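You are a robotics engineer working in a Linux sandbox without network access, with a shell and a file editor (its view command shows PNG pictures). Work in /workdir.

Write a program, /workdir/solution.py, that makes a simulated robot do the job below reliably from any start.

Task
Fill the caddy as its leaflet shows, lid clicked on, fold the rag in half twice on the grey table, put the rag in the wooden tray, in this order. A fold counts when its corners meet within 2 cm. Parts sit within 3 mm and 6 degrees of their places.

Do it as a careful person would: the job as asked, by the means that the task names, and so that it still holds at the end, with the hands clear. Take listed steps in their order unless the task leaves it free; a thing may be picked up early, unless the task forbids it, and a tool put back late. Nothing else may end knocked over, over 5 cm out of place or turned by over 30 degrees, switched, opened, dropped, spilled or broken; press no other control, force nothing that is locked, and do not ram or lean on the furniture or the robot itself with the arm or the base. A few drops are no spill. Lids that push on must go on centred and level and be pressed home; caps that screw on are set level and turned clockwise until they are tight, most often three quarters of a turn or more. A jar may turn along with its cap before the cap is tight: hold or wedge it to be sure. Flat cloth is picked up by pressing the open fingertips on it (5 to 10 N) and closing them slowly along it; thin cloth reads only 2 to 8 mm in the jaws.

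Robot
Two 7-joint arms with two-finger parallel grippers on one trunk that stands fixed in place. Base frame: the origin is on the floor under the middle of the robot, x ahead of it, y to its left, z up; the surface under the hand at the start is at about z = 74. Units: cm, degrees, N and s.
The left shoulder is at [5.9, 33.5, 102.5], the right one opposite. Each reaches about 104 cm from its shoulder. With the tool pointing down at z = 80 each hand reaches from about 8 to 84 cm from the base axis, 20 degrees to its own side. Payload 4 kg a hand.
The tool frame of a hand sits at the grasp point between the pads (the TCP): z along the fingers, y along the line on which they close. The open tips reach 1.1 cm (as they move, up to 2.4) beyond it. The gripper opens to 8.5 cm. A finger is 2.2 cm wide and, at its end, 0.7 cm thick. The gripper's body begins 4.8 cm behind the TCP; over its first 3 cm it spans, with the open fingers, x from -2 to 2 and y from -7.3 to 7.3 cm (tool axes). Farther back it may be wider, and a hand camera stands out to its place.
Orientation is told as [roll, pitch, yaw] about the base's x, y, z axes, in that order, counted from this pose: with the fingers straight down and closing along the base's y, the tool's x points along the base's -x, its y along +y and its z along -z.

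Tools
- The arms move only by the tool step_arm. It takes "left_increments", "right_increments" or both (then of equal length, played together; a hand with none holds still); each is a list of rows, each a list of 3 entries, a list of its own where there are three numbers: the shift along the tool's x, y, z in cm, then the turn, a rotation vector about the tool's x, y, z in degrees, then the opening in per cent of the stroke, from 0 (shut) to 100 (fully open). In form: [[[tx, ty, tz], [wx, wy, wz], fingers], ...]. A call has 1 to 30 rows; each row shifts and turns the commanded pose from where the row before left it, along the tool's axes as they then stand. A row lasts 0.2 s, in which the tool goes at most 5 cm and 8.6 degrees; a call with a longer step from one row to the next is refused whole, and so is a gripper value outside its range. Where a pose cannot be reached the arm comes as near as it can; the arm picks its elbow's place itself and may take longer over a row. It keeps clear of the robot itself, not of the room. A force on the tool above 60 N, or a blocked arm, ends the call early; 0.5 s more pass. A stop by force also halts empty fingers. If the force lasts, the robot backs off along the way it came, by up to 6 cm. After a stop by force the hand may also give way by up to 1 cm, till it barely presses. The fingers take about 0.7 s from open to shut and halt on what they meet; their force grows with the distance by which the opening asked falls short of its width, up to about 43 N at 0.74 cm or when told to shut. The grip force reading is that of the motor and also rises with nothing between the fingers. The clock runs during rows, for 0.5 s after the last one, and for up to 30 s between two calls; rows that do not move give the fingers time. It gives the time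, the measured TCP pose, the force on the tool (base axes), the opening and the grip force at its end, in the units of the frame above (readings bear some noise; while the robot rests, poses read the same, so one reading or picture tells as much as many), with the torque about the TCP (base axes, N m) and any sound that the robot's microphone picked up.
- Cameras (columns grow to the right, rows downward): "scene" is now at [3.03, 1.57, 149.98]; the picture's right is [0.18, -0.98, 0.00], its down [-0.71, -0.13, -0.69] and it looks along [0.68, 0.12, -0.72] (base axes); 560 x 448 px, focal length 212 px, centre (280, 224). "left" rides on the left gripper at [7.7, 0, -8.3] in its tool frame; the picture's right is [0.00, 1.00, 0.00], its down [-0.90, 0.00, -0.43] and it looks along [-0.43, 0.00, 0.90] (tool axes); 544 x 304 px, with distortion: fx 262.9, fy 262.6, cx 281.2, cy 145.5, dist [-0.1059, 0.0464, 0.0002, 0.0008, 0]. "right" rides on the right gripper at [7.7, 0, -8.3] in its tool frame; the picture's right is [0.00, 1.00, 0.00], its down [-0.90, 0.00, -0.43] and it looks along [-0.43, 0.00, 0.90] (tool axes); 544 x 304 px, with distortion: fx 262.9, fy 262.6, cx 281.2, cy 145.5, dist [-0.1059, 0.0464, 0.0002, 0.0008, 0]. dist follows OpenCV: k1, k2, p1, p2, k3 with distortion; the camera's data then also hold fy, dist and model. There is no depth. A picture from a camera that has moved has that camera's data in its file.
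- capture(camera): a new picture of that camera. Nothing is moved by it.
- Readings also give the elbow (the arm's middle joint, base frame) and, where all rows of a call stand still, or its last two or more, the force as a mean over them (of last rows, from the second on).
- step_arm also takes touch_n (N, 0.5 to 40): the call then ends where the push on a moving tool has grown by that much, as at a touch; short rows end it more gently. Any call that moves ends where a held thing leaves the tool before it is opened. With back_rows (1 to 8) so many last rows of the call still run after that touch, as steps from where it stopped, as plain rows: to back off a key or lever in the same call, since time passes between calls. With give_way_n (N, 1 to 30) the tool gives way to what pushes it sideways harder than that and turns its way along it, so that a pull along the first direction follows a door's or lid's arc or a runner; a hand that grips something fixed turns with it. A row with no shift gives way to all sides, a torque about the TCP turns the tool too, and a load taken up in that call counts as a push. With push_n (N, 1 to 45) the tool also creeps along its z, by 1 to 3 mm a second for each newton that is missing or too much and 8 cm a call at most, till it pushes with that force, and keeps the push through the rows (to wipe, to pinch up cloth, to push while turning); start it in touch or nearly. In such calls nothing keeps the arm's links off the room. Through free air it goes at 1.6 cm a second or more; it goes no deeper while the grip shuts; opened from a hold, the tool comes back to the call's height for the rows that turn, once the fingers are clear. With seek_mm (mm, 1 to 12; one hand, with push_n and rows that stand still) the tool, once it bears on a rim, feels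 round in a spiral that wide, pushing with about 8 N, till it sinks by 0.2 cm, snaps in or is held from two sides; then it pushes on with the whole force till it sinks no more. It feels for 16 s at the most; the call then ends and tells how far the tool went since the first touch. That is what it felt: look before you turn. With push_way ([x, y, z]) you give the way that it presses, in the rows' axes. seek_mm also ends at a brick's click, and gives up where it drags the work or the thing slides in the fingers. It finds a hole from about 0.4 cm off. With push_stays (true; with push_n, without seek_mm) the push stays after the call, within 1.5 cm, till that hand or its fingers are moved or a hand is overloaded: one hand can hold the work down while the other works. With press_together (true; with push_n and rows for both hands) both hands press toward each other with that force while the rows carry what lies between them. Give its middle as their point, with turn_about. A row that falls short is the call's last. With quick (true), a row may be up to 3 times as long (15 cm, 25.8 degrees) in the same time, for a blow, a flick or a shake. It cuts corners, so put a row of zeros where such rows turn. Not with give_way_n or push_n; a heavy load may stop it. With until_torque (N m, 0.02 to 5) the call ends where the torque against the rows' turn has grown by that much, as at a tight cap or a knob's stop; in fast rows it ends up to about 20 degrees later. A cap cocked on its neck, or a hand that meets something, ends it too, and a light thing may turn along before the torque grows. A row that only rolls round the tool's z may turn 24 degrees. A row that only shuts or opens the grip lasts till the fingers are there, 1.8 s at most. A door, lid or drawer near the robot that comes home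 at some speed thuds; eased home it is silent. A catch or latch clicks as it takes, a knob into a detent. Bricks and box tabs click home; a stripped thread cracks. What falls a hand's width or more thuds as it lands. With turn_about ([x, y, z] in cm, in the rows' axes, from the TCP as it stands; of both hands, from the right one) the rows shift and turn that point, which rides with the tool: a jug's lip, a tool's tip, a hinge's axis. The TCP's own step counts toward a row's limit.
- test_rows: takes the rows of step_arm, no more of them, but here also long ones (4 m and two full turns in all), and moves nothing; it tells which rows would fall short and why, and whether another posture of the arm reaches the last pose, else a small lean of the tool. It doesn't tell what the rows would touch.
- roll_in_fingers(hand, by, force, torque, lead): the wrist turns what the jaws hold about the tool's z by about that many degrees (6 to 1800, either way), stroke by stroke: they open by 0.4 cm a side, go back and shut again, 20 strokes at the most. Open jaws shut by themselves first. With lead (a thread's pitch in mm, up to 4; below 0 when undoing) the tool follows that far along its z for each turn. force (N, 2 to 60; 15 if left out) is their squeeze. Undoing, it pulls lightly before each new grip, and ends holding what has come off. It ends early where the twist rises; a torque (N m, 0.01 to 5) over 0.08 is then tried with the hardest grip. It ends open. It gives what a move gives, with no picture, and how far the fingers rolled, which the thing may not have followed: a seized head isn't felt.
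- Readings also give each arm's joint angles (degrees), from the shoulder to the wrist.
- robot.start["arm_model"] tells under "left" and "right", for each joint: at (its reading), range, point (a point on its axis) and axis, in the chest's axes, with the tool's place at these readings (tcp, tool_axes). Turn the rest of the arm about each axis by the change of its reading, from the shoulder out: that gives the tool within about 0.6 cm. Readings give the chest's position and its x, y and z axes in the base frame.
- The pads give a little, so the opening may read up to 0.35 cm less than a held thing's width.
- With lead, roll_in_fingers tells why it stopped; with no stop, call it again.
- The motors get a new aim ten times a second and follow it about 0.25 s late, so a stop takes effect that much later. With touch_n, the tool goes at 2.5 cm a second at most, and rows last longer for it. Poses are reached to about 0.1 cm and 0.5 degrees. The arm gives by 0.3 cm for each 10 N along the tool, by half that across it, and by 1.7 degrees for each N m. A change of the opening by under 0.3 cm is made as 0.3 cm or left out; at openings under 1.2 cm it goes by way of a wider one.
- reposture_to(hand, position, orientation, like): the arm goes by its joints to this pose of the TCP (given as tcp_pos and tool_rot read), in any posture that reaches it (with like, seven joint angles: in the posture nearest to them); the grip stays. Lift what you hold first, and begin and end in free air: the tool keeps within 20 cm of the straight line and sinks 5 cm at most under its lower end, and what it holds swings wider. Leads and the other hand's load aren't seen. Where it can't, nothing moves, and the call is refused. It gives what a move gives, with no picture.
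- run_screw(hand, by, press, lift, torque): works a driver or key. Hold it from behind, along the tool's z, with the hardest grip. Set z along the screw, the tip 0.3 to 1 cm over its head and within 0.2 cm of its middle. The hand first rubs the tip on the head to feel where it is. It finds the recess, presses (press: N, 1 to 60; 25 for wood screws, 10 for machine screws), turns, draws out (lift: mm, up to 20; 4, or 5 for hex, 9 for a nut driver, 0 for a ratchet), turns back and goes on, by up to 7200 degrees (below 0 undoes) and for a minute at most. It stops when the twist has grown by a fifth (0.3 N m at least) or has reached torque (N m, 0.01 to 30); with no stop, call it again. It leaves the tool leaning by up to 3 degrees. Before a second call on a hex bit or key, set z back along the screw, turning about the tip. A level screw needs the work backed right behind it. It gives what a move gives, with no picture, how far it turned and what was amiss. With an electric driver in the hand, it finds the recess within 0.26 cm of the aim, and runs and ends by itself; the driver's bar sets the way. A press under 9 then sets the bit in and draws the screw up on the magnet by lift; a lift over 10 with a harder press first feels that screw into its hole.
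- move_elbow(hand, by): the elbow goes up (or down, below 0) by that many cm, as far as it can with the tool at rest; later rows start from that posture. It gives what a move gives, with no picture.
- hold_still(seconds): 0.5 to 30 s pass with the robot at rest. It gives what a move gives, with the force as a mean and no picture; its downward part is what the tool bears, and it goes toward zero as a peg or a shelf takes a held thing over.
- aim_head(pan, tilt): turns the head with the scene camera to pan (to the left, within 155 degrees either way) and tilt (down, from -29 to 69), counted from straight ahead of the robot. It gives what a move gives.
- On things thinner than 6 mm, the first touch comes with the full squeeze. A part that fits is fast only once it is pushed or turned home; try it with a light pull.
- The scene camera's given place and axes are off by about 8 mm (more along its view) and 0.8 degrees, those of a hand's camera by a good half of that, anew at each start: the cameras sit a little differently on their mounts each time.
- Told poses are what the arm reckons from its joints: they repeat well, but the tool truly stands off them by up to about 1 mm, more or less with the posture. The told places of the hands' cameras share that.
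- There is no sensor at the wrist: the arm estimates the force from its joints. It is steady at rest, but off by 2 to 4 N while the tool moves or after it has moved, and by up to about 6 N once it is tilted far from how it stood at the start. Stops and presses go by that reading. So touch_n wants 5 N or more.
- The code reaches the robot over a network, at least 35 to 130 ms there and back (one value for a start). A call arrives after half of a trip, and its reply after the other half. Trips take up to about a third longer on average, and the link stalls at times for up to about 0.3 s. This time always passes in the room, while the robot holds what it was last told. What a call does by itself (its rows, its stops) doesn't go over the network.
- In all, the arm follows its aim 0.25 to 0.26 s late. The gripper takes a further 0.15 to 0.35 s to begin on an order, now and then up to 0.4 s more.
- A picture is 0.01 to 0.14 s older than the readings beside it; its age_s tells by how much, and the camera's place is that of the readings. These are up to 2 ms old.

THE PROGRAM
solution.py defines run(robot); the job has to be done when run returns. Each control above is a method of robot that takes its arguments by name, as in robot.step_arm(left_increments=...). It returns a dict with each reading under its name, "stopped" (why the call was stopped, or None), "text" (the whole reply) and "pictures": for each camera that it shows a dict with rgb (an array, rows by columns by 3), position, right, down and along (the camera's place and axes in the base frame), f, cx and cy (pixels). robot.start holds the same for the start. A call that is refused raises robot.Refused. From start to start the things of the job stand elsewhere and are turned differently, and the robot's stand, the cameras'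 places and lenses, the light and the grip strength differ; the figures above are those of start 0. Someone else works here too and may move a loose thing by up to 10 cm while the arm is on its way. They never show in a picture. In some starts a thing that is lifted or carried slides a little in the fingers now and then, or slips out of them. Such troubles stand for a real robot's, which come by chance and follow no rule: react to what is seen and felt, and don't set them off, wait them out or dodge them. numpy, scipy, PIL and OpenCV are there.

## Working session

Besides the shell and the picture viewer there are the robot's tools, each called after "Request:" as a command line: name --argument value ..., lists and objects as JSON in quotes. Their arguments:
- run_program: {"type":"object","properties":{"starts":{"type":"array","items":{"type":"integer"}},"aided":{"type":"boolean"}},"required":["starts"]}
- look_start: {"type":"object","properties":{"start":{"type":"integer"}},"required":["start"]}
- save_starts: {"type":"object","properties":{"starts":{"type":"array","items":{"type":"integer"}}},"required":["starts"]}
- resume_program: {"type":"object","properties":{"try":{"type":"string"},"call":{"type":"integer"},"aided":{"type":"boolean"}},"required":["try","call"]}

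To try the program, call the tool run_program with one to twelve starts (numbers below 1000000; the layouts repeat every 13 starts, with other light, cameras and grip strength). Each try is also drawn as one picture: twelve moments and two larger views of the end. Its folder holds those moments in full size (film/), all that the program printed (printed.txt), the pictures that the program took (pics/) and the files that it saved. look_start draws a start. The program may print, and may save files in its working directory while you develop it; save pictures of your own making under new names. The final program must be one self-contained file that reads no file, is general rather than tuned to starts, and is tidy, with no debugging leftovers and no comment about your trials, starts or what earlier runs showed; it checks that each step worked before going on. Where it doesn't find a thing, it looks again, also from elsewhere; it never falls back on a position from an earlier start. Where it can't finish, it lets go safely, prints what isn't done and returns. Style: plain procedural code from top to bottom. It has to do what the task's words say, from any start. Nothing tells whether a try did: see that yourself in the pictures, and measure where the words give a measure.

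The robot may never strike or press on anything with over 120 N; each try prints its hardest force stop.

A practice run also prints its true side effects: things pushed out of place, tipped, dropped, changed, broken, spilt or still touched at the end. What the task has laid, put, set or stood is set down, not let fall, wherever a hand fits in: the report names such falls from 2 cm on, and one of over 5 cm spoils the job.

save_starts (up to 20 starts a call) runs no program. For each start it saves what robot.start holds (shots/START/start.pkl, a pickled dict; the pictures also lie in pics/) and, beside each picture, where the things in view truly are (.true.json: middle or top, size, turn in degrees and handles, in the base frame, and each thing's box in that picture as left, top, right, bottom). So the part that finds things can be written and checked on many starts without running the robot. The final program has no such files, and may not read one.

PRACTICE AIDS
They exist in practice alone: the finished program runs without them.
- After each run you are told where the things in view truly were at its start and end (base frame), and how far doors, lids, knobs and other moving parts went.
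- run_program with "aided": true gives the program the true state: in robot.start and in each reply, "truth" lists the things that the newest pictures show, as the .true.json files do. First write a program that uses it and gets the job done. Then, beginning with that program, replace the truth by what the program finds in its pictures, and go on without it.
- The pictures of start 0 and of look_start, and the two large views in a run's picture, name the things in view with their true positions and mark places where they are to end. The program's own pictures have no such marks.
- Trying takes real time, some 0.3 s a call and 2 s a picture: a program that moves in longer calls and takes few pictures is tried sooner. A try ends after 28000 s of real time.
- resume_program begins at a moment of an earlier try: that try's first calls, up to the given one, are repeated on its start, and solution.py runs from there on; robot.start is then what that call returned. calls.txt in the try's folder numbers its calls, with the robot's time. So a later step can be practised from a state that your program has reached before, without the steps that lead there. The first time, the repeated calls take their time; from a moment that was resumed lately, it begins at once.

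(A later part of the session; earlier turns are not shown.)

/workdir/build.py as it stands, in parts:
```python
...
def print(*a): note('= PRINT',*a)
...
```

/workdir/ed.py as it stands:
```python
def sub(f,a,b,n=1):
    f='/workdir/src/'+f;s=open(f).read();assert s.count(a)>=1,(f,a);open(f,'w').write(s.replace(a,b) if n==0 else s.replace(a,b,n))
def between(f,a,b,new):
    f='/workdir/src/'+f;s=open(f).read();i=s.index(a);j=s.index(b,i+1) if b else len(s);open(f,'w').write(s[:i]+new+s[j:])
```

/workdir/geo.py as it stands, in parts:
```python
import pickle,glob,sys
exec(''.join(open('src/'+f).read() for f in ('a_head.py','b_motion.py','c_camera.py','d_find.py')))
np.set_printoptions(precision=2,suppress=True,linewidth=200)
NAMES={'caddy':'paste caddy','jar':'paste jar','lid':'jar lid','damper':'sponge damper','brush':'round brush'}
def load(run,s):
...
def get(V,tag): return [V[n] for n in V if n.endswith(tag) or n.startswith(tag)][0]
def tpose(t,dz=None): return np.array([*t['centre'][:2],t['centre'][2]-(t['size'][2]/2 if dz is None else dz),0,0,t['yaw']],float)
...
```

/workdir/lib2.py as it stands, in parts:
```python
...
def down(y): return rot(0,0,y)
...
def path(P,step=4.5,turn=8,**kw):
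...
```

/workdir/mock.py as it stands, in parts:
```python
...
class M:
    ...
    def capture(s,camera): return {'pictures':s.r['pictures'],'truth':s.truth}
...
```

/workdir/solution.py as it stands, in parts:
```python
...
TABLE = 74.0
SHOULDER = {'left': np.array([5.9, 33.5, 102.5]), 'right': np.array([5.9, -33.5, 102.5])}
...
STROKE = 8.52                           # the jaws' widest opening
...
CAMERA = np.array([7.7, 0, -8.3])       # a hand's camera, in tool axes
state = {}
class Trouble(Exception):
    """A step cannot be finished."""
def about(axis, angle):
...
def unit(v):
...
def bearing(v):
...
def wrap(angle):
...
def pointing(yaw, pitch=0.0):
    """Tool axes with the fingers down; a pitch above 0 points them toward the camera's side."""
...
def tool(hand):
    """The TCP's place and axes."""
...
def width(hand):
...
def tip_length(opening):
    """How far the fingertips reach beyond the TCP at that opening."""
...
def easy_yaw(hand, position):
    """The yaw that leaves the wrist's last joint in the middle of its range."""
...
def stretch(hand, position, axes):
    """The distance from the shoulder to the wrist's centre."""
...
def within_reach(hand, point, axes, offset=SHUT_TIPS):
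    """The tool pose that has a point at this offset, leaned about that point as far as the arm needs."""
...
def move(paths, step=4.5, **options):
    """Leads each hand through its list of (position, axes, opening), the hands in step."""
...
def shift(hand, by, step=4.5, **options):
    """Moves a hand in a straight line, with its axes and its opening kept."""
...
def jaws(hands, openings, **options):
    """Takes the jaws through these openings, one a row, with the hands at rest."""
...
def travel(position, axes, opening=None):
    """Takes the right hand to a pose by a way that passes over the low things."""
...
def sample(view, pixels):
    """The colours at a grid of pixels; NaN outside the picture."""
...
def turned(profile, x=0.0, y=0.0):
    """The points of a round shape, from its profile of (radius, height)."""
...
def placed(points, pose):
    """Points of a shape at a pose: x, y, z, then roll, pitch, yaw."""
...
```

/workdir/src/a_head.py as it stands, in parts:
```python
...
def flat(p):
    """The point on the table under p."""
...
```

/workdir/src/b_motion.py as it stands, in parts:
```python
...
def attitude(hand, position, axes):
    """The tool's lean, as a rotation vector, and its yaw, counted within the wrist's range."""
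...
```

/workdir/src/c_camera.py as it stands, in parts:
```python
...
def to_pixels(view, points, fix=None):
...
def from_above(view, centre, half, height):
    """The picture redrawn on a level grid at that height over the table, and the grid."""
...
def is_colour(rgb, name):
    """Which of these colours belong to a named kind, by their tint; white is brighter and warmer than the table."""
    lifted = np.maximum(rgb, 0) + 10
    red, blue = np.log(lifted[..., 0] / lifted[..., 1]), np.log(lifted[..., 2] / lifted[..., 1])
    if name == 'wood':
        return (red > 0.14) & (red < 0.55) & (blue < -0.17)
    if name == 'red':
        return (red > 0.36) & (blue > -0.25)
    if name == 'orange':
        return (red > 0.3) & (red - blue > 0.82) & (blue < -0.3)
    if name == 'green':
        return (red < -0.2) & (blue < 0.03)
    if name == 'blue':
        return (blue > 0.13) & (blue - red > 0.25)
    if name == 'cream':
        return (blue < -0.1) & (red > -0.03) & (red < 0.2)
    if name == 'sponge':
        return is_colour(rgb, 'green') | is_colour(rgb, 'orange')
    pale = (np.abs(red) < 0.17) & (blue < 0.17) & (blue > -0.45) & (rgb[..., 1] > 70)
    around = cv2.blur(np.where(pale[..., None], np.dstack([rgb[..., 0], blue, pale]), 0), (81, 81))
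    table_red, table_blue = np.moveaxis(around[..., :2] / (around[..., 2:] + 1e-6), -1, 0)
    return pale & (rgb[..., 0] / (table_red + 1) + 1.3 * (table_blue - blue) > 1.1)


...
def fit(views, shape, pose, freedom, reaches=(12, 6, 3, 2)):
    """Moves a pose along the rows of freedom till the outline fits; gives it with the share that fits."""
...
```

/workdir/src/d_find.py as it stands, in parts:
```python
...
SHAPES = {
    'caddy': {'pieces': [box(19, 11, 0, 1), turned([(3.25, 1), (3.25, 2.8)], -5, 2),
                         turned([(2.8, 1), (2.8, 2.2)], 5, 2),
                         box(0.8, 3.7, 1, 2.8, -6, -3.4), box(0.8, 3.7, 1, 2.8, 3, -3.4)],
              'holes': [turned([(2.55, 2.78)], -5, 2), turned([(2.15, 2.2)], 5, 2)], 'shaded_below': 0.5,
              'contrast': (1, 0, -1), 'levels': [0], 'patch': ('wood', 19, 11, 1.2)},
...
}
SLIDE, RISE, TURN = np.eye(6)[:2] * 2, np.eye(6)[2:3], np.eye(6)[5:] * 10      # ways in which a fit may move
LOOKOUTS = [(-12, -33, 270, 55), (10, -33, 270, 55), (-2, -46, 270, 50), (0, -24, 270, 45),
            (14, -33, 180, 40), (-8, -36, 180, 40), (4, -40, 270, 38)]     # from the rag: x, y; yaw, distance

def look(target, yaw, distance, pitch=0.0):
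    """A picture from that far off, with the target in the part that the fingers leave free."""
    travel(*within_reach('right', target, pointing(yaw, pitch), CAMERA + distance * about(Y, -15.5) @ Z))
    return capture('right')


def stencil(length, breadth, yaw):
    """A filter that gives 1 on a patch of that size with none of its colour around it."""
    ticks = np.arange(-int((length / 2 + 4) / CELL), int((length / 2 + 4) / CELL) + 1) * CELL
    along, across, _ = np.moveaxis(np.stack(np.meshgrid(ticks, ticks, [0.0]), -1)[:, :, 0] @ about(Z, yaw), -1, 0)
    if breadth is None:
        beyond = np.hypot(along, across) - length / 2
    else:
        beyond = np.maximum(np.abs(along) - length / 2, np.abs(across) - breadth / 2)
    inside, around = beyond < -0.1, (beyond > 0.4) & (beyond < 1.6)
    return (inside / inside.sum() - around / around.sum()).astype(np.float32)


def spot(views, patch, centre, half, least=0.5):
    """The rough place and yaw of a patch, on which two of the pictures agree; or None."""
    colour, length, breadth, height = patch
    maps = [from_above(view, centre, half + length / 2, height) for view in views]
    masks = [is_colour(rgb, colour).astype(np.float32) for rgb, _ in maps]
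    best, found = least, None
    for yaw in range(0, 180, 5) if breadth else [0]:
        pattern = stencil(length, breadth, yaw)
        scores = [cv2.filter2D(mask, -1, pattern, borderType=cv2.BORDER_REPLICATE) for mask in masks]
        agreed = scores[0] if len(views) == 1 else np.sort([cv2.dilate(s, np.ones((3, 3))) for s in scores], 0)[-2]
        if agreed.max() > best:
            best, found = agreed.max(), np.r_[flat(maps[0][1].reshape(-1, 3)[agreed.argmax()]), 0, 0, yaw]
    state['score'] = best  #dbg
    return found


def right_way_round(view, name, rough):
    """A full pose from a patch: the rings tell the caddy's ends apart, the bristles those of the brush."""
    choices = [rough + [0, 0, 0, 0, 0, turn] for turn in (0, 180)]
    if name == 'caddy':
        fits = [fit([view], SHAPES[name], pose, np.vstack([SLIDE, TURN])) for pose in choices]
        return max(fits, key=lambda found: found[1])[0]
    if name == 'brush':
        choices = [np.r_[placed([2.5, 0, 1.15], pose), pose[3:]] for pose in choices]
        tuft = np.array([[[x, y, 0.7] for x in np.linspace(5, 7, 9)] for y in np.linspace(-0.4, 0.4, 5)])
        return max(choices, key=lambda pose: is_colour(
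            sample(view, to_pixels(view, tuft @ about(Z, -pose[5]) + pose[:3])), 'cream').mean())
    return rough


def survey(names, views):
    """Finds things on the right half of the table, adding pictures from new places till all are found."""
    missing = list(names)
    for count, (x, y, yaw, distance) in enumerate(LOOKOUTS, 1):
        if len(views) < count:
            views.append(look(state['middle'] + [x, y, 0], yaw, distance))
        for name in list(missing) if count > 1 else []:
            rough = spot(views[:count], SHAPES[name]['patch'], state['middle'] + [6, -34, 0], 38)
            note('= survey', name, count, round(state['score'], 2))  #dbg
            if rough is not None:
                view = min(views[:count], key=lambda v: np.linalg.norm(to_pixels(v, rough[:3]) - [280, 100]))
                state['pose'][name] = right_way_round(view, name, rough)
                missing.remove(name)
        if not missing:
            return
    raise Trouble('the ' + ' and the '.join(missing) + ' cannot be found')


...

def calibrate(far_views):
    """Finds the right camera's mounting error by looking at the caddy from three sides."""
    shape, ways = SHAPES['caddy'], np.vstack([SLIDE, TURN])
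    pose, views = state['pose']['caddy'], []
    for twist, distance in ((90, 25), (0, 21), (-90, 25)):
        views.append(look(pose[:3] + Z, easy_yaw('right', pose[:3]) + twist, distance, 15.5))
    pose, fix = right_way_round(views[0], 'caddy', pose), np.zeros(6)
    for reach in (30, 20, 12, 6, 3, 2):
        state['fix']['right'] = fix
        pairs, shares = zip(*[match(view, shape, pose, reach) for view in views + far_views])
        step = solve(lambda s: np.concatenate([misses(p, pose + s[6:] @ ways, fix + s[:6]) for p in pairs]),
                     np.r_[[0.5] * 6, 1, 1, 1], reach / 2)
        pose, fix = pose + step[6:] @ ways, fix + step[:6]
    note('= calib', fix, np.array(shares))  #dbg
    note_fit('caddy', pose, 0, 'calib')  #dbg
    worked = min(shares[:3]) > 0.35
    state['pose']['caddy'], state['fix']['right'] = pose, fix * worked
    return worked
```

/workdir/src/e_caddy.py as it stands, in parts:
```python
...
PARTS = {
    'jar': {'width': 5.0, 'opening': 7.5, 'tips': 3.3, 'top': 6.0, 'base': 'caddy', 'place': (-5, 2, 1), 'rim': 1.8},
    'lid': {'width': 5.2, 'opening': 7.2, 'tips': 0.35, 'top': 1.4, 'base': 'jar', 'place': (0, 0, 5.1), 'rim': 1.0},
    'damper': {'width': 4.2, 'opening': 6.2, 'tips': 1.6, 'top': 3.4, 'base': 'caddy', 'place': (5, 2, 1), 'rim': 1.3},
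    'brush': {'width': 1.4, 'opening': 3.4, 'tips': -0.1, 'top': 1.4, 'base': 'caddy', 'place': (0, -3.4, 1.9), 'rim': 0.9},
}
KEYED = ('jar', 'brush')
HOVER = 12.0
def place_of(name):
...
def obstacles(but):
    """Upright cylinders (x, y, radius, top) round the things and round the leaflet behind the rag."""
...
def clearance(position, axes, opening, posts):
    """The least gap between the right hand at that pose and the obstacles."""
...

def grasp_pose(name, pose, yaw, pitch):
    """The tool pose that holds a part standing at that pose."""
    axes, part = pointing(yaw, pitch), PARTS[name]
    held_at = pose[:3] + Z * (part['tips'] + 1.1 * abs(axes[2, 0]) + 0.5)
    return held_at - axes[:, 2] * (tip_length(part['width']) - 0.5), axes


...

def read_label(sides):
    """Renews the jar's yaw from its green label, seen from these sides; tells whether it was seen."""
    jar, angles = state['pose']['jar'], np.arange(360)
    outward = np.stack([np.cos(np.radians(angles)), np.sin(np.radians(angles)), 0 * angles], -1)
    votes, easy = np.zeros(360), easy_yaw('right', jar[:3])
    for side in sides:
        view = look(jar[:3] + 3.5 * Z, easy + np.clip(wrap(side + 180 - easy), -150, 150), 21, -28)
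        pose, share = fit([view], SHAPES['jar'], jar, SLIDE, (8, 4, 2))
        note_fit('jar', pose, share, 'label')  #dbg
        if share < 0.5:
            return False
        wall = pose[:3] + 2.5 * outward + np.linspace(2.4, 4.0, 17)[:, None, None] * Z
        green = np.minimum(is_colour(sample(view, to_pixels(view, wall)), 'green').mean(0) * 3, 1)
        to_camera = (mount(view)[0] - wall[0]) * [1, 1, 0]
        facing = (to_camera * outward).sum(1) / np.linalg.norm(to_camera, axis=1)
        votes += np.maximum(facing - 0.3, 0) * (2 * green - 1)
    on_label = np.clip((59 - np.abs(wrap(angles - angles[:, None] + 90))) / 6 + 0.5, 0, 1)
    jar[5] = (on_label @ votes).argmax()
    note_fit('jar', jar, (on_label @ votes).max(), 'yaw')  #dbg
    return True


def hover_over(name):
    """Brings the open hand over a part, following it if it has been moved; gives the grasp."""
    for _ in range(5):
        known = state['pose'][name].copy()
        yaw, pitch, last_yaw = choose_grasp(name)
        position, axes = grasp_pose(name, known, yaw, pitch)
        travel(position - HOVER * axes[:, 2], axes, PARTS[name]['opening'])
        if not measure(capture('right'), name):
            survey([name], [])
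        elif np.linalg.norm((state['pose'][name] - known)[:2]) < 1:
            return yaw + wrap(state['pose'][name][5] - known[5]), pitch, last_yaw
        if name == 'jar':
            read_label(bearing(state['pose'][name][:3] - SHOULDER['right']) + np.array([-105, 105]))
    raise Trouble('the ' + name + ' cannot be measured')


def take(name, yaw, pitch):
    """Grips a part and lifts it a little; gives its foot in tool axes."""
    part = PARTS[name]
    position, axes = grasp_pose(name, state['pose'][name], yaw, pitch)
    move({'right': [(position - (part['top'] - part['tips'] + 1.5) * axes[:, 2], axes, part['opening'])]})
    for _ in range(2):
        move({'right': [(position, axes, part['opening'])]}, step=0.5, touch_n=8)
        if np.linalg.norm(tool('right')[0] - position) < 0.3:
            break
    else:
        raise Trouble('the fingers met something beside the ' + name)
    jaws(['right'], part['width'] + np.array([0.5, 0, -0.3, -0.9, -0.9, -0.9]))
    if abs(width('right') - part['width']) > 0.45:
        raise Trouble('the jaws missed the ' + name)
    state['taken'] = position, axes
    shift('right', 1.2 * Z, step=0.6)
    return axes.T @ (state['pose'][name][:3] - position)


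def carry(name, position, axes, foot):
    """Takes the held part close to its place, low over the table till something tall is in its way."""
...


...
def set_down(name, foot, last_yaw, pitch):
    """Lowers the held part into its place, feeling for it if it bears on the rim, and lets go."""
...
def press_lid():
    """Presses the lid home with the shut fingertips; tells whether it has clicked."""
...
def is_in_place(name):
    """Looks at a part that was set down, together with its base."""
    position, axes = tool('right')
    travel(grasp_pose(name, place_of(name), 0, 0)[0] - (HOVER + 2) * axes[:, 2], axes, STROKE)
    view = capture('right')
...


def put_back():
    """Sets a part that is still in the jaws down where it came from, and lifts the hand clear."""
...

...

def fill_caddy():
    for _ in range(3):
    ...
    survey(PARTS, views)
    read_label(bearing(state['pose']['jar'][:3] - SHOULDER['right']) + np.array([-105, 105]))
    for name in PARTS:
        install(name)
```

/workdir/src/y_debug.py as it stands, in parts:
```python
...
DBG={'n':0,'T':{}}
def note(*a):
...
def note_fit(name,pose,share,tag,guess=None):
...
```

```bash
cd /workdir && python3 - <<'E'
from ed import *
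sub('c_camera.py',"return (red > 0.36) & (blue > -0.25)","return (red > 0.2) & (blue > -0.03 - 0.3 * red)")
sub('c_camera.py',"return (red > 0.3) & (red - blue > 0.82) & (blue < -0.3)","return (red > 0.2) & (red - blue > 0.7) & (blue < -0.3) & (rgb[..., 0] > 130 - 100 * (red - blue > 1.1))")
between('d_find.py','def spot(','def right_way_round','''def spots(views, patch, centre, half):
    """The likeliest few places and yaws of a patch on which two of the pictures agree, with their scores."""
    colour, length, breadth, height = patch
    maps = [from_above(view, centre, half + length / 2, height) for view in views]
    masks = [is_colour(rgb, colour).astype(np.float32) for rgb, _ in maps]
    yaws, grid, agreed = range(0, 180, 5) if breadth else [0], maps[0][1], []
    for yaw in yaws:
        scores = [cv2.filter2D(mask, -1, stencil(length, breadth, yaw), borderType=cv2.BORDER_REPLICATE) for mask in masks]
        agreed.append(scores[0] if len(views) == 1 else np.sort([cv2.dilate(s, np.ones((3, 3))) for s in scores], 0)[-2])
    best, found = np.max(agreed, 0), []
    while best.max() > 0.3 and len(found) < 4:
        row, column = np.unravel_index(best.argmax(), best.shape)
        yaw = yaws[np.argmax([scores[row, column] for scores in agreed])]
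        found.append((np.r_[flat(grid[row, column]), 0, 0, yaw], best.max()))
        best[np.linalg.norm(grid - grid[row, column], axis=2) < 0.7 * length] = 0
    return found


''')
E
cat > g16.py <<'E'
from geo import *
import sys
def ways(name): return np.vstack([SLIDE,TURN]) if name in('caddy','brush') else SLIDE
def ev(vs,name,centre,half,T):
    o=''
    if NAMES[name] not in T: return ''
    t=tpose(T[NAMES[name]])
    for p,sc in spots(vs,SHAPES[name]['patch'],centre,half):
        v=min(vs,key=lambda v:np.linalg.norm(to_pixels(v,p[:3])-[280,100]))
        p=right_way_round(v,name,p);q,sh=fit(vs,SHAPES[name],p,ways(name),(6,3,2) if len(vs)>1 else (12,6,3,2))
        d=np.linalg.norm((q-t)[:2]);o+=f" {'*' if d<1 else '~' if d<6 else ''}{sc*100:.0f}x{sh*100:.0f}"
    return ' |'+name[0]+o
for run,s in [('032',s) for s in range(52,64)]+[('031',40),('031',47)]:
    V=load(run,s);vs=[get(V,'02'),get(V,'03')];T={**vs[0]['T'],**vs[1]['T']};mid=np.array(get(V,'01')['T']['rag']['centre'])
    o=f'{s}'+''.join(ev(vs,n,mid+[6,-34,0],38,T) for n in NAMES)
    h=[V[n] for n in V if 'hover' in n][0];c=np.array(T['paste jar']['centre'])
    print(o,' H',ev([h],'jar',c,13,h['T']))
E
python3 g16.py
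```

```text
52 |c *96x97 |j *95x85 52x8 50x19 47x8 |l *96x100 |d *93x100 41x30 |b *100x79 57x11 57x15 47x32  H  |j *86x100 55x0 54x29 46x21
53 |c *95x97 33x13 |j *99x55 66x8 61x0 56x14 |l *96x68 |d *88x100 |b *100x82 57x13 57x13 47x27  H  |j 77x15 *77x94 59x15 57x0
54 |c *92x100 |j *85x78 67x9 58x27 54x18 |l *95x89 |d *95x100 |b 81x31 *79x81 57x14 53x27  H  |j *90x100 53x19
55 |c *96x99 |j 61x7 60x0 57x5 *57x100 |l *95x64 |d *89x100 |b *100x81 57x10 57x13 47x27  H  |j *66x100 61x12 61x0 60x10
56 |c *98x95 |j *98x66 55x10 52x18 48x7 |l *95x99 |d *84x100 |b *99x81 69x29 58x10 50x27  H  |j *64x100 62x17 59x15 53x19
57 |c *98x100 |j *72x100 64x9 53x8 52x0 |l *99x77 |d *97x100 |b *99x82 89x29 77x32 47x38  H  |j *80x90 68x0 58x17 47x2
58 |c *97x98 |j *94x70 54x9 53x14 50x2 |l *72x99 |d *90x100 |b *81x77 57x21 56x11 47x26  H  |j *96x52 78x0 62x8 48x8
59 |c *94x100 |j *84x43 59x0 59x14 58x11 |l *98x86 |d *88x100 |b *100x81 78x24 58x27 58x17  H  |j *87x88 60x4 59x25 43x15
60 |c *96x97 |j *87x45 51x0 50x14 50x8 |l *94x78 |d *96x100 |b *100x81 57x21 57x9 47x30  H  |j *69x100 68x12 61x29 54x0
61 |c *95x100 |j *89x45 62x11 59x7 54x4 |l *93x92 |d *93x100 |b *100x81 57x14 57x16 47x30  H  |j 43x19 ~40x21
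62 |c *96x96 42x15 |j *95x51 54x26 54x10 54x15 |l *97x73 |d *88x100 |b *100x81 82x30 71x29 61x28  H  |j 70x0 59x8 58x17 *38x26
63 |c *96x98 |j *94x88 55x14 52x6 52x0 |l *99x83 |d *91x100 |b *97x80 59x31 58x29 47x31  H  |j *78x100 56x15 40x0 39x19
40 |c *92x100 |j *93x71 64x9 61x0 59x6 |l *96x67 |d *89x100 33x38 |b *100x82 95x36 91x27 87x32  H  |j 50x17 50x0
47 |c *96x99 |j *85x100 63x11 51x5 51x8 |l *93x83 |d *100x100 |b *100x82 32x23  H  |j *72x100 65x33 62x12 41x15
```

```bash
cd /workdir && python3 - <<'E'
from ed import *
between('d_find.py','def look(','def stencil','''def look(target, yaw, distance, pitch=0.0):
    """A picture from at least that far off, with the target in the part that the fingers leave free."""
    for more in range(0, 20, 2):
        pose = within_reach('right', target, pointing(yaw, pitch), CAMERA + (distance + more) * about(Y, -15.5) @ Z)
        if clearance(*pose, STROKE, obstacles([])) > 1.5:
            break
    travel(*pose)
    return capture('right')


''')
between('d_find.py','def survey(','def calibrate','''def settle(views, name, pose):
    """Fits a thing to the pictures, at the nearest of its levels; gives its pose and the share that fits."""
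    shape, ways = SHAPES[name], np.vstack([SLIDE, TURN]) if name in ('caddy', 'brush') else SLIDE
    if len(shape['levels']) > 1:
        pose = fit(views, shape, pose, np.vstack([ways, RISE]))[0]
        pose[2] = min(TABLE + np.array(shape['levels']), key=lambda level: abs(level - 0.15 - pose[2]))
    return fit(views, shape, pose, ways, (6, 3, 2))


def search(views, name, centre, half):
    """The pose of a thing whose patch and outline both show within that square; or None."""
    best, found = 0, None
    for rough, score in spots(views, SHAPES[name]['patch'], centre, half):
        nearest = sorted(views, key=lambda view: np.linalg.norm(to_pixels(view, rough[:3]) - [280, 100]))[:2]
        pose, share = settle(nearest, name, right_way_round(nearest[0], name, rough))
        if share > 0.42 and score * share > best:
            best, found = score * share, pose
    if found is not None: note_fit(name, found, best, 'search')  #dbg
    return found


def lookout_pictures(views):
    """Gives two pictures of the table's right half, then one more from a new place each time."""
    for count, (x, y, yaw, distance) in enumerate(LOOKOUTS, 1):
        if len(views) < count:
            views.append(look(state['middle'] + [x, y, 0], yaw, distance))
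        if count > 1:
            yield views[:count]


def survey(names, views):
    """Finds things wherever they stand on the right half of the table."""
    missing = list(names)
    for pictures in lookout_pictures(views):
        for name in list(missing):
            pose = search(pictures, name, state['middle'] + [6, -30, 0], 40)
            if pose is not None:
                state['pose'][name] = pose
                missing.remove(name)
        if not missing:
            return
    raise Trouble('the ' + ' and the '.join(missing) + ' cannot be found')


def measure(view, name, least=0.5):
    """Renews a thing's pose from a close picture, even if it was moved; tells whether it was seen."""
    known = state['pose'][name]
    pose, share = settle([view], name, known)
    note_fit(name, pose, share, '')  #dbg
    if share < least:
        pose = search([view], name, known, 13)
    if pose is not None:
        state['pose'][name] = pose if name in ('caddy', 'brush') else np.r_[pose[:5], known[5]]
    return pose is not None


def warmth(views, body, pose, end):
    """How much redder than blue one end of a round body is, in the pictures that face it."""
    face, way = placed(turned([(1, body['half'] * end)]), pose), placed(end * Z, pose) - pose[:3]
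    colours = [sample(view, to_pixels(view, face)[None])[0] for view in views
               if way @ unit(view['position'] - pose[:3]) > 0.25]
    tints = [np.log((rgb[:, 0].mean() + 10) / (rgb[:, 2].mean() + 10)) for rgb in colours if np.isfinite(rgb).all()]
    return np.mean(tints) if tints else body['warmth']


def find_tipped(name, near):
    """The middle of a round part that lies anyhow near that place, and the way its top points; or None."""
    body, freedom = BODIES[name], np.vstack([SLIDE, RISE, np.eye(6)[4:] * 25])
    views = [look(flat(near) + 3 * Z, easy_yaw('right', near) + twist, 32, -15) for twist in (120, 0, -120)]
    best, found = 0.45, None
    for rough, _ in spots(views, body['patch'], near, 13)[:3]:
        for tilt, yaw in [(0, 0), (180, 0)] + [(tilt, yaw) for tilt in (45, 90) for yaw in range(0, 360, 45)]:
            pose, share = fit(views, body, np.r_[rough[:2], TABLE + body['patch'][3], 0, tilt, yaw], freedom, (10, 5, 3))
            top = placed(Z, pose) - pose[:3]
            score = share + np.clip(warmth(views, body, pose, 1) - warmth(views, body, pose, -1), -0.15, 0.15) + 0.04 * top[2]
            if score > best:
                best, found = score, (pose[:3], top)
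    note_tipped(name, found, best)  #dbg
    return found


''')
sub('d_find.py',"SLIDE, RISE, TURN =","""# The round parts as whole bodies about their middles, for when they have tipped over.
BODIES = {
    'jar': {'pieces': [turned([(2.45, -3), (2.5, 1.6), (2.25, 3)])], 'half': 3.0,
            'contrast': None, 'warmth': 0.12, 'patch': ('white', 5, None, 3)},
    'lid': {'pieces': [turned([(2.6, -0.7), (2.6, 0.7)])], 'half': 0.7,
            'contrast': (1, -1, 0), 'warmth': 0.9, 'patch': ('red', 4.6, None, 2)},
    'damper': {'pieces': [turned([(2.1, -1.7), (2.1, 0.7), (1.85, 1.3), (1.3, 1.7)])], 'half': 1.7,
               'contrast': (0, 1, -1.5), 'warmth': 0.5, 'patch': ('sponge', 4, None, 2)},
}
SLIDE, RISE, TURN =""")
between('e_caddy.py','def grasp_pose','def read_label','''def hold_point(name, pose, pitch):
    """Where the fingers meet a part that stands at that pose."""
    return pose[:3] + Z * (PARTS[name]['tips'] + 1.1 * abs(np.sin(np.radians(pitch))) + 0.5)


def grasp_pose(name, point, yaw, pitch):
    """The tool pose that holds a part at that point."""
    axes = pointing(yaw, pitch)
    return point - axes[:, 2] * (tip_length(PARTS[name]['width']) - 0.5), axes


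def rate_grasp(name, point, yaw, pitch, posts):
    """How good a grasp is: room round the hand counts most, then an easy wrist."""
    position, axes = grasp_pose(name, point, yaw, pitch)
    twist = abs(wrap(yaw - easy_yaw('right', position)))
    lengths = [stretch('right', position + by, axes) for by in (0, 5 * Z, -HOVER * axes[:, 2])]
    if twist > 155 or min(lengths) < 26 or max(lengths) > 70.5:
        return -np.inf
    return min(clearance(position, axes, PARTS[name]['opening'], posts), 1.8) - twist / 400 - abs(pitch) / 40


def choose_grasp(name):
    """The yaw and pitch with which to take a part, and the yaw with which to set it down."""
    pose, place = state['pose'][name], place_of(name)
    under = ['jar'] if name == 'lid' else []
    on_caddy = ['caddy'] + under if np.linalg.norm((pose - place)[:2]) < 2 else []
    here, there = obstacles([name] + on_caddy), obstacles([name, 'caddy'] + under)
    turn = place[5] - pose[5] if name in KEYED else 0
    yaws = pose[5] + np.arange(0, 360, 180 if name == 'brush' else 10)
    options = []
    for pitch in (0, 8, -8, 14, -14, 20, -20, 26, 32):
        taking = [rate_grasp(name, hold_point(name, pose, pitch), yaw, pitch, here) for yaw in yaws]
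        setting = [rate_grasp(name, hold_point(name, place, pitch), yaw + turn, pitch, there) for yaw in yaws]
        for i, yaw in enumerate(yaws):
            j = i if name in KEYED else int(np.argmax(setting))
            options.append((taking[i] + setting[j], yaw, pitch, yaws[j] + turn))
    rating, yaw, pitch, last_yaw = max(options)
    note('= plan', name, np.array([rating, yaw % 360, pitch, last_yaw % 360]))  #dbg
    if rating == -np.inf:
        raise Trouble('the ' + name + ' is out of reach')
    return yaw, pitch, last_yaw


''')
sub('e_caddy.py',"position, axes = grasp_pose(name, known, yaw, pitch)","position, axes = grasp_pose(name, hold_point(name, known, pitch), yaw, pitch)")
sub('e_caddy.py',"""            read_label(bearing(state['pose'][name][:3] - SHOULDER['right']) + np.array([-105, 105]))
""","""            read_label()
""")
sub('e_caddy.py',"""    read_label(bearing(state['pose']['jar'][:3] - SHOULDER['right']) + np.array([-105, 105]))
""","""    state['home'] = dict(state['pose'])
    read_label()
""")
sub('e_caddy.py','def read_label(sides):','def read_label(sides=None):')
sub('e_caddy.py',"    for side in sides:\n","    for side in easy + np.array([75, -75]) if sides is None else sides:\n")
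between('e_caddy.py','def take(','def carry','''def take(name, position, axes):
    """Grips a part with the tool at that pose and lifts it a little."""
    part = PARTS[name]
    move({'right': [(position - (part['top'] - part['tips'] + 1.5) * axes[:, 2], axes, part['opening'])]})
    for _ in range(2):
        move({'right': [(position, axes, part['opening'])]}, step=0.5, touch_n=8)
        if np.linalg.norm(tool('right')[0] - position) < 0.3:
            break
    else:
        raise Trouble('the fingers met something beside the ' + name)
    jaws(['right'], part['width'] + np.array([0.5, 0, -0.3, -0.9, -0.9, -0.9]))
    if abs(width('right') - part['width']) > 0.45:
        raise Trouble('the jaws missed the ' + name)
    state['taken'] = position, axes
    shift('right', 1.2 * Z, step=0.6)


''')
sub('e_caddy.py',"travel(grasp_pose(name, place_of(name), 0, 0)[0] - (HOVER + 2) * axes[:, 2], axes, STROKE)","travel(hold_point(name, place_of(name), 0) - (HOVER + 3.5) * axes[:, 2], axes, STROKE)")
between('e_caddy.py','def put_back','def fill_caddy','''def is_holding():
    return state['taken'] is not None and width('right') > state['opening']['right'] + 0.3


def lower_and_open():
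    """Lowers a part that is in the jaws till it bears, opens them and draws the hand back."""
    if is_holding():
        shift('right', (TABLE + 1 - tool('right')[0][2]) * Z, step=0.4, touch_n=6)
    state['taken'] = None
    jaws(['right'], [min(max(state['opening']['right'], width('right') + 2), STROKE)] * 4)
    shift('right', -5 * tool('right')[1][:, 2] + 2 * Z, step=1.5)


def put_back(name):
    """Frees the hand after a trouble; a part that is still held goes back to where it was taken."""
    if is_holding():
        (position, axes), (here, axes_here), grip = state['taken'], tool('right'), state['opening']['right']
        level = max(here[2], position[2]) + 4
        try:
            move({'right': [(np.r_[here[:2], level], axes_here, grip), (np.r_[position[:2], level], axes, grip)]}, step=2)
        except Trouble as trouble:
            print('On the way back:', trouble)
    if state['taken']:
        state['pose'][name] = np.r_[flat(tool('right')[0]), state['pose'][name][3:]]
    lower_and_open()


def stand_up(name, middle, top):
    """Grips a tipped part across its axis, turns it toward upright and sets it down where it first stood."""
    tilt, posts = min(np.degrees(np.arccos(top[2])), 88), obstacles([name])
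    point, home = np.r_[middle[:2], max(middle[2] - 0.3, TABLE + 1.4)], flat(state['home'][name]) + 2 * Z
    rating, yaw, pitch, last_pitch = max(
        (rate_grasp(name, point, yaw, pitch, posts) - abs(pitch + way * tilt) / 40, yaw, pitch, pitch + way * tilt)
        for yaw, way in ((bearing(top) + 180, 1), (bearing(top), -1))
        for pitch in range(-30, 61, 3) if -31 < pitch + way * tilt < 61)
    last_yaw = max(range(0, 360, 15), key=lambda yaw: rate_grasp(name, home, yaw, last_pitch, posts))
    note('= stand', name, np.array([rating, yaw % 360, pitch, last_yaw, last_pitch]))  #dbg
    if rating == -np.inf:
        raise Trouble('the tipped ' + name + ' is out of reach')
    position, axes = grasp_pose(name, point, yaw, pitch)
    travel(position - 8 * axes[:, 2] + 4 * Z, axes, PARTS[name]['opening'])
    take(name, position, axes)
    grip = state['opening']['right']
    move({'right': [(*grasp_pose(name, flat(point) + 11 * Z, yaw, pitch), grip),
                    (*grasp_pose(name, flat(home) + 11 * Z, last_yaw, last_pitch), grip),
                    (*grasp_pose(name, flat(home) + 5 * Z, last_yaw, last_pitch), grip)]}, step=3)
    state['pose'][name] = state['home'][name]
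    lower_and_open()


def recover(name):
    """Finds a round part again after a trouble and, if it has tipped over, stands it up."""
    for _ in range(4):
        found = find_tipped(name, state['pose'][name][:3])
        if found is None:
            for rough, _ in spots(next(lookout_pictures([])), BODIES[name]['patch'], state['middle'] + [6, -30, 0], 40):
                found = found or find_tipped(name, rough[:3])
        if found is None:
            raise Trouble('the ' + name + ' cannot be found')
        middle, top = found
        state['pose'][name] = np.r_[middle - BODIES[name]['half'] * Z, 0, 0, 0]
        if top[2] > np.cos(np.radians(12)):
            return
        stand_up(name, middle, top)
    raise Trouble('the ' + name + ' does not stand')


def install(name):
    """Moves a part to its place in the caddy, trying again till it is seen to sit there."""
    troubled = False
    for _ in range(6):
        try:
            if troubled and name in BODIES:
                recover(name)
            if name == 'jar' and (troubled or not state['label read']):
                state['label read'] = read_label()
            troubled = False
            yaw, pitch, last_yaw = hover_over(name)
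            position, axes = grasp_pose(name, hold_point(name, state['pose'][name], pitch), yaw, pitch)
            take(name, position, axes)
            set_down(name, axes.T @ (state['pose'][name][:3] - position), last_yaw, pitch)
            clicked = name != 'lid' or press_lid()
            if is_in_place(name) and clicked:
                state['seated'].append(name)
                return
        except Trouble as trouble:
            print('Trying again:', trouble)
            troubled = True
            put_back(name)
    raise Trouble('the ' + name + ' is not in its place')


''')
sub('e_caddy.py',"""    state['home'] = dict(state['pose'])
    read_label()
""","""    state['home'], state['label read'] = dict(state['pose']), False
""")
open('/workdir/src/y_debug.py','a').write('''def note_tipped(name,found,score):
    t=DBG['now'].get(NAMES[name])
    if found is None or t is None: return note('= tipped',name,found,t)
    note(f"= tipped {DBG['n']} {name} {score:.2f} err {found[0]-t['centre']} tilt {np.degrees(np.arccos(found[1][2])):.0f} at {bearing(found[1]):.0f} true {t['tilt']} {t['yaw']} {t.get('foot_top_z')}")
''')
E
cat > mock2.py <<'E'
# dry run with perception replaced by the start's truth, to reach every line
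import sys,os,random
exec(open('/workdir/mock.py').read().split('for k in sys.argv')[0])
for k in sys.argv[1:]:
    d=f'/tmp/mock_start{k}';os.makedirs(d,exist_ok=True);os.chdir(d);random.seed(int(k))
    if os.path.exists('log.txt'): os.remove('log.txt')
    m=M(int(k));G={};exec(open('/workdir/solution.py').read(),G);T={t['name']:t for t in m.truth};st=G['state']
    def tp(n):
        t=T[G['NAMES'][n]];return np.array([*t['centre'][:2],t['centre'][2]-t['size'][2]/2,0,0,t['yaw']],float)
    G['search']=lambda v,n,c,h:tp(n);G['calibrate']=lambda v:True
    G['settle']=lambda v,n,p:(p.copy(),1);G['fit']=lambda v,s,p,f,r=0:(p.copy(),1)
    G['width']=lambda h:st['opening'][h]+(.9 if random.random()>.03 else 0)
    f=G['find_tipped'];G['find_tipped']=lambda n,p:(f(n,p),(tp(n)[:3]+[0,0,2.5],np.array(random.choice([[0,0,1.],[.6,.8,0]]))))[1]
    G['read_label']=lambda s=None:True
    o=m.step_arm
    def sa(**kw):
        r=o(**kw);r['text']='heard: snap';return r
    m.step_arm=sa;G['run'](m);print('mock ok',k,m.r['clock'],st['seated']);os.system("grep -E '^(!!|= PRINT|= stand)' log.txt | cut -c1-700 | head -8")
E
python3 build.py && python3 mock2.py 4 0 5 2>&1 | tail -30
```

```text
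973 lines
= PRINT Trying again: the jaws missed the brush
mock ok 4 101.6 ['jar', 'lid', 'damper', 'brush']
mock ok 0 101.0 ['jar', 'lid', 'damper', 'brush']
mock ok 5 112.0 ['jar', 'lid', 'damper', 'brush']
```

```bash
cd /workdir && cat > x2.py <<'E'
_carry=carry;DONE=set()
def carry(name,position,axes,foot):
    k=int(os.getcwd().split('start')[-1]);rng=np.random.default_rng(k+len(name))
    if k>=64 and name not in DONE and name!='brush' and (name!='lid' or k%2):
        DONE.add(name);p,R=tool('right');g=state['opening']['right'];yaw=attitude('right',p,R)[3]
        q=p+rng.uniform(.3,1)*(place_of(name)[:3]-p)*(1 if name=='jar' else .7);q[2]=p[2]+(4 if name=='jar' else 8)
        move({'right':[(np.r_[p[:2],q[2]],R,g),(q,R,g)]})
        q[2]=p[2]+4
        move({'right':[(q,pointing(easy_yaw('right',q)+rng.uniform(-60,60),50 if name!='lid' else 10),g)]})
        jaws(['right'],[8]*3);state['opening']['right']=8
        raise Trouble('test drop')
    return _carry(name,position,axes,foot)
E
python3 build.py x2.py && python3 mock2.py 65 2>&1 | tail
```

```text
986 lines
= PRINT Trying again: test drop
= stand jar [  -inf 233.13 -30.   165.    58.  ]
= PRINT Trying again: the tipped jar is out of reach
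= stand jar [  -inf 233.13 -30.   165.    58.  ]
= PRINT Trying again: the tipped jar is out of reach
= stand jar [  -inf 233.13 -30.   165.    58.  ]
= PRINT Trying again: the tipped jar is out of reach
= PRINT Trying again: test drop
mock ok 65 301.0 ['jar', 'lid', 'damper', 'brush']
```

Request:
run_program --starts '[55,58,61,63,65,66,69,70]' --aided true

```text
start 55: the program ran to its end; ended at 114 s after 57 calls; force stops 0; side effects: none; picture: runs/034_start55/film.png
truly, at the start (base frame, cm): paste caddy middle [45.9, -30.1, 75.4], turned -63.0 degrees; paste jar middle [67.7, -31.6, 77.0], turned 69.0 degrees; sponge damper middle [80.6, -36.9, 75.7], turned -163.0 degrees; round brush middle [60.0, -30.7, 75.9], turned -80.0 degrees; jar lid middle [69.1, -44.3, 74.7], turned 120.0 degrees; rag middle [56.0, 3.4, 74.1], its own corners [[40.9, 22.5, 74.1], [40.2, -13.7, 74.1], [70.2, -15.1, 74.1], [70.9, 21.1, 74.3]], 100% lying open; grey table top [65.3, 1.0, 74.0], turned -90.0 degrees; wooden tray top [54.3, 36.5, 74.5], turned -90.0 degrees; brush rest middle [59.6, -29.3, 74.9], turned -80.0 degrees
truly, at the end (base frame, cm): paste caddy middle [45.9, -30.1, 75.4], turned -63.0 degrees; paste jar middle [67.7, -31.6, 77.0], turned 69.0 degrees; sponge damper middle [80.6, -36.9, 75.7], turned -163.0 degrees; round brush middle [60.0, -30.7, 75.9], turned -80.0 degrees; jar lid middle [69.1, -44.3, 74.7], turned 120.0 degrees; rag middle [56.0, 3.4, 74.1], its own corners [[40.9, 22.5, 74.1], [40.2, -13.7, 74.1], [70.2, -15.1, 74.1], [70.9, 21.1, 74.3]], 100% lying open; grey table top [65.3, 1.0, 74.0], turned -90.0 degrees; wooden tray top [54.3, 36.5, 74.5], turned -90.0 degrees; brush rest middle [59.6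, -29.3, 74.9], turned -80.0 degrees; wooden tray middle [54.3, 36.5, 75.5], turned -90.0 degrees
CRASH ValueError('Expected input of shape (3,) or (P, 3), got (0,).')

start 58: the program ran to its end; ended at 234 s after 138 calls; force stops 0; side effects: none; picture: runs/034_start58/film.png
truly, at the start (base frame, cm): paste caddy middle [34.9, -36.4, 75.4], turned -76.0 degrees; paste jar middle [56.5, -43.9, 77.0], turned 159.0 degrees; sponge damper middle [48.9, -49.3, 75.7], turned 84.0 degrees; round brush middle [51.8, -30.7, 75.9], turned -109.0 degrees; jar lid middle [70.3, -31.9, 74.7], turned -17.0 degrees; rag middle [46.5, -6.0, 74.1], its own corners [[30.4, 12.3, 74.1], [31.6, -23.9, 74.1], [61.6, -23.8, 74.1], [60.4, 12.5, 74.3]], 100% lying open; grey table top [55.3, -4.0, 74.0], turned -90.0 degrees; wooden tray top [44.3, 31.5, 74.5], turned -90.0 degrees; brush rest middle [52.1, -29.2, 74.9], turned -109.0 degrees; leaflet middle [72.6, 1.4, 87.3], turned -87.0 degrees; wooden tray middle [44.3, 31.5, 75.5], turned -90.0 degrees
truly, at the end (base frame, cm): paste caddy middle [35.0, -36.4, 75.4], turned -76.0 degrees; paste jar middle [35.6, -31.1, 78.0], turned -77.0 degrees; sponge damper middle [38.2, -40.8, 76.7], turned 84.0 degrees; round brush middle [31.6, -37.3, 76.6], turned -76.0 degrees; jar lid middle [35.6, -31.1, 80.8], turned 73.0 degrees; rag middle [46.5, -6.0, 74.1], its own corners [[30.4, 12.3, 74.1], [31.6, -23.9, 74.1], [61.6, -23.8, 74.1], [60.4, 12.5, 74.3]], 100% lying open; grey table top [55.3, -4.0, 74.0], turned -90.0 degrees; wooden tray top [44.3, 31.5, 74.5], turned -90.0 degrees; wooden tray middle [44.3, 31.5, 75.5], turned -90.0 degrees; brush rest middle [52.1, -29.2, 74.9], turned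 -110.0 degrees

start 61: the program ran to its end; ended at 221 s after 128 calls; force stops 0; side effects: none; picture: runs/034_start61/film.png
truly, at the start (base frame, cm): paste caddy middle [47.0, -28.0, 75.4], turned -72.0 degrees; paste jar middle [75.1, -22.7, 77.0], turned -108.0 degrees; sponge damper middle [66.7, -17.1, 75.7], turned -170.0 degrees; round brush middle [63.6, -31.2, 75.9], turned -125.0 degrees; jar lid middle [80.5, -33.9, 74.7], turned -42.0 degrees; rag middle [55.8, 8.2, 74.1], its own corners [[39.7, 26.5, 74.1], [40.9, -9.7, 74.1], [71.0, -9.5, 74.1], [69.8, 26.6, 74.3]], 100% lying open; grey table top [65.3, 6.0, 74.0], turned -90.0 degrees; wooden tray top [54.3, 41.5, 74.5], turned -90.0 degrees; brush rest middle [64.3, -29.9, 74.9], turned -125.0 degrees; leaflet middle [84.2, 18.6, 87.3], turned -87.0 degrees; wooden tray middle [54.3, 41.5, 75.5], turned -90.0 degrees
truly, at the end (base frame, cm): paste caddy middle [47.0, -28.0, 75.4], turned -72.0 degrees; paste jar middle [47.4, -22.7, 78.0], turned -71.0 degrees; sponge damper middle [50.5, -32.1, 76.7], turned -80.0 degrees; round brush middle [43.8, -29.0, 76.6], turned -72.0 degrees; jar lid middle [47.4, -22.7, 80.8], turned -31.0 degrees; rag middle [55.8, 8.2, 74.1], its own corners [[39.7, 26.5, 74.1], [40.9, -9.7, 74.1], [71.0, -9.5, 74.1], [69.8, 26.6, 74.3]], 100% lying open; grey table top [65.3, 6.0, 74.0], turned -90.0 degrees; wooden tray top [54.3, 41.5, 74.5], turned -90.0 degrees; brush rest middle [64.3, -29.9, 74.9], turned -125.0 degrees; wooden tray middle [54.3, 41.5, 75.5], turned -90.0 degrees

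start 63: the program ran to its end; ended at 207 s after 121 calls; force stops 0; side effects: none; picture: runs/034_start63/film.png
truly, at the start (base frame, cm): paste caddy middle [36.8, -35.0, 75.4], turned 83.0 degrees; paste jar middle [55.7, -26.0, 77.0], turned 168.0 degrees; sponge damper middle [61.2, -40.3, 75.7], turned -16.0 degrees; round brush middle [51.5, -38.7, 75.9], turned -89.0 degrees; jar lid middle [64.6, -29.1, 74.7], turned -86.0 degrees; rag middle [45.3, -2.2, 74.1], its own corners [[29.1, 16.0, 74.1], [30.6, -20.2, 74.1], [60.6, -19.8, 74.1], [59.1, 16.3, 74.3]], 100% lying open; grey table top [55.3, -4.0, 74.0], turned -90.0 degrees; wooden tray top [44.3, 31.5, 74.5], turned -90.0 degrees; brush rest middle [51.3, -37.2, 74.9], turned -89.0 degrees; leaflet middle [72.6, 8.0, 87.3], turned -89.0 degrees; wooden tray middle [44.3, 31.5, 75.5], turned -90.0 degrees
truly, at the end (base frame, cm): paste caddy middle [36.9, -34.9, 75.4], turned 83.0 degrees; paste jar middle [34.3, -39.6, 78.0], turned 82.0 degrees; sponge damper middle [35.5, -29.8, 76.7], turned 34.0 degrees; round brush middle [40.3, -35.5, 76.6], turned 83.0 degrees; jar lid middle [34.3, -39.6, 80.8], turned 1.0 degrees; rag middle [45.3, -2.2, 74.1], its own corners [[29.1, 16.0, 74.1], [30.6, -20.2, 74.1], [60.6, -19.8, 74.1], [59.1, 16.3, 74.3]], 100% lying open; grey table top [55.3, -4.0, 74.0], turned -90.0 degrees; wooden tray top [44.3, 31.5, 74.5], turned -90.0 degrees; wooden tray middle [44.3, 31.5, 75.5], turned -90.0 degrees; brush rest middle [51.3, -37.2, 74.9], turned -89.0 degrees

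start 65: the program ran to its end; ended at 229 s after 102 calls; force stops 0; side effects: none; picture: runs/034_start65/film.png
truly, at the start (base frame, cm): paste caddy middle [49.2, -24.7, 75.4], turned -88.0 degrees; paste jar middle [71.3, -11.2, 77.0], turned 64.0 degrees; sponge damper middle [70.8, -19.3, 75.7], turned -79.0 degrees; round brush middle [60.2, -26.9, 75.9], turned -76.0 degrees; jar lid middle [80.4, -25.3, 74.7], turned -108.0 degrees; rag middle [59.5, 10.2, 74.1], its own corners [[44.0, 29.0, 74.1], [44.1, -7.2, 74.1], [74.1, -8.0, 74.1], [74.0, 28.2, 74.3]], 100% lying open; grey table top [70.3, 11.0, 74.0], turned -90.0 degrees; wooden tray top [59.3, 46.5, 74.5], turned -90.0 degrees; brush rest middle [59.7, -25.4, 74.9], turned -76.0 degrees
truly, at the end (base frame, cm): paste caddy middle [49.0, -24.7, 75.4], turned -88.0 degrees; paste jar middle [58.4, -17.5, 76.5], turned -49.0 degrees; sponge damper middle [70.8, -19.3, 75.7], turned -79.0 degrees; round brush middle [63.1, -27.1, 75.9], turned -45.0 degrees; jar lid middle [80.4, -25.3, 74.7], turned -108.0 degrees; rag middle [59.5, 10.2, 74.1], its own corners [[44.0, 29.0, 74.1], [44.1, -7.2, 74.1], [74.1, -8.0, 74.1], [74.0, 28.2, 74.3]], 100% lying open; grey table top [70.3, 11.0, 74.0], turned -90.0 degrees; wooden tray top [59.3, 46.5, 74.5], turned -90.0 degrees; brush rest middle [61.0, -25.0, 74.9], turned -47.0 degrees

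start 66: the program ran to its end; ended at 500 s after 248 calls; force stops 0; side effects: none; picture: runs/034_start66/film.png
truly, at the start (base frame, cm): paste caddy middle [46.6, -33.9, 75.4], turned 108.0 degrees; paste jar middle [66.6, -29.0, 77.0], turned 3.0 degrees; sponge damper middle [69.1, -39.9, 75.7], turned -18.0 degrees; round brush middle [59.5, -38.5, 75.9], turned -86.0 degrees; jar lid middle [70.6, -48.4, 74.7], turned 173.0 degrees; rag middle [56.9, -2.7, 74.1], its own corners [[40.3, 15.1, 74.1], [42.6, -21.0, 74.1], [72.6, -19.9, 74.1], [70.3, 16.2, 74.3]], 100% lying open; grey table top [65.3, -4.0, 74.0], turned -90.0 degrees; wooden tray top [54.3, 31.5, 74.5], turned -90.0 degrees; brush rest middle [59.2, -37.1, 74.9], turned -86.0 degrees; wooden tray middle [54.3, 31.5, 75.5], turned -90.0 degrees
truly, at the end (base frame, cm): paste caddy middle [46.6, -34.0, 75.4], turned 108.0 degrees; paste jar middle [46.3, -39.3, 78.0], turned 106.0 degrees; sponge damper middle [55.7, -37.1, 75.7], turned -59.0 degrees; round brush middle [59.6, -38.4, 75.9], turned -89.0 degrees; jar lid middle [46.3, -39.3, 80.8], turned -167.0 degrees; rag middle [56.9, -2.7, 74.1], its own corners [[40.3, 15.1, 74.1], [42.6, -21.0, 74.1], [72.6, -19.9, 74.1], [70.3, 16.2, 74.3]], 100% lying open; grey table top [65.3, -4.0, 74.0], turned -90.0 degrees; wooden tray top [54.3, 31.5, 74.5], turned -90.0 degrees; brush rest middle [59.6, -36.8, 74.9], turned -90.0 degrees; wooden tray middle [54.3, 31.5, 75.5], turned -90.0 degrees
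CRASH ValueError('Expected input of shape (3,) or (P, 3), got (0,).')

start 69: the program ran to its end; ended at 238 s after 113 calls; force stops 0; side effects: none; picture: runs/034_start69/film.png
truly, at the start (base frame, cm): paste caddy middle [37.7, -38.2, 75.4], turned 91.0 degrees; paste jar middle [52.9, -26.2, 77.0], turned 166.0 degrees; sponge damper middle [58.3, -37.6, 75.7], turned -145.0 degrees; round brush middle [50.0, -41.5, 75.9], turned -89.0 degrees; jar lid middle [68.3, -46.8, 74.7], turned -25.0 degrees; rag middle [51.4, -1.0, 74.1], its own corners [[34.8, 16.9, 74.1], [37.0, -19.3, 74.1], [67.1, -18.3, 74.1], [64.8, 17.8, 74.3]], 100% lying open; grey table top [60.3, -4.0, 74.0], turned -90.0 degrees; wooden tray top [49.3, 31.5, 74.5], turned -90.0 degrees; brush rest middle [49.8, -40.0, 74.9], turned -89.0 degrees
truly, at the end (base frame, cm): paste caddy middle [37.6, -41.2, 75.4], turned 95.0 degrees; paste jar middle [35.4, -46.0, 78.7], turned 112.0 degrees; sponge damper middle [58.3, -37.6, 75.7], turned -145.0 degrees; round brush middle [50.0, -41.5, 75.9], turned -89.0 degrees; jar lid middle [68.3, -46.8, 74.7], turned -25.0 degrees; rag middle [51.4, -1.0, 74.1], its own corners [[34.8, 16.9, 74.1], [37.0, -19.3, 74.1], [67.1, -18.3, 74.1], [64.8, 17.8, 74.3]], 100% lying open; grey table top [60.3, -4.0, 74.0], turned -90.0 degrees; wooden tray top [49.3, 31.5, 74.5], turned -90.0 degrees; brush rest middle [49.8, -40.0, 74.9], turned -89.0 degrees; wooden tray middle [49.3, 31.5, 75.5], turned -90.0 degrees

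start 70: the program ran to its end; ended at 967 s after 483 calls; force stops 0; side effects: pc damper on the floor; picture: runs/034_start70/film.png
truly, at the start (base frame, cm): paste caddy middle [40.8, -48.3, 75.4], turned -2.0 degrees; paste jar middle [63.2, -32.7, 77.0], turned -65.0 degrees; sponge damper middle [71.5, -43.1, 75.7], turned 75.0 degrees; round brush middle [56.2, -37.5, 75.9], turned -87.0 degrees; jar lid middle [55.1, -50.5, 74.7], turned -12.0 degrees; rag middle [49.8, -7.5, 74.1], its own corners [[31.1, 8.1, 74.1], [37.8, -27.5, 74.1], [67.5, -22.7, 74.1], [60.8, 12.9, 74.3]], 100% lying open; grey table top [60.3, -4.0, 74.0], turned -90.0 degrees; wooden tray top [49.3, 31.5, 74.5], turned -90.0 degrees; brush rest middle [56.0, -36.0, 74.9], turned -87.0 degrees; wooden tray middle [49.3, 31.5, 75.5], turned -90.0 degrees; leaflet middle [78.2, 7.6, 87.3], turned -88.0 degrees
truly, at the end (base frame, cm): paste caddy middle [40.9, -48.4, 75.4], turned -2.0 degrees; paste jar middle [36.0, -46.2, 78.0], turned -4.0 degrees; round brush middle [56.3, -37.7, 75.9], turned -87.0 degrees; jar lid middle [36.0, -46.2, 80.8], turned -69.0 degrees; rag middle [49.8, -7.5, 74.1], its own corners [[31.1, 8.1, 74.1], [37.8, -27.5, 74.1], [67.5, -22.7, 74.1], [60.8, 12.9, 74.3]], 100% lying open; grey table top [60.3, -4.0, 74.0], turned -90.0 degrees; wooden tray top [49.3, 31.5, 74.5], turned -90.0 degrees; wooden tray middle [49.3, 31.5, 75.5], turned -90.0 degrees
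```

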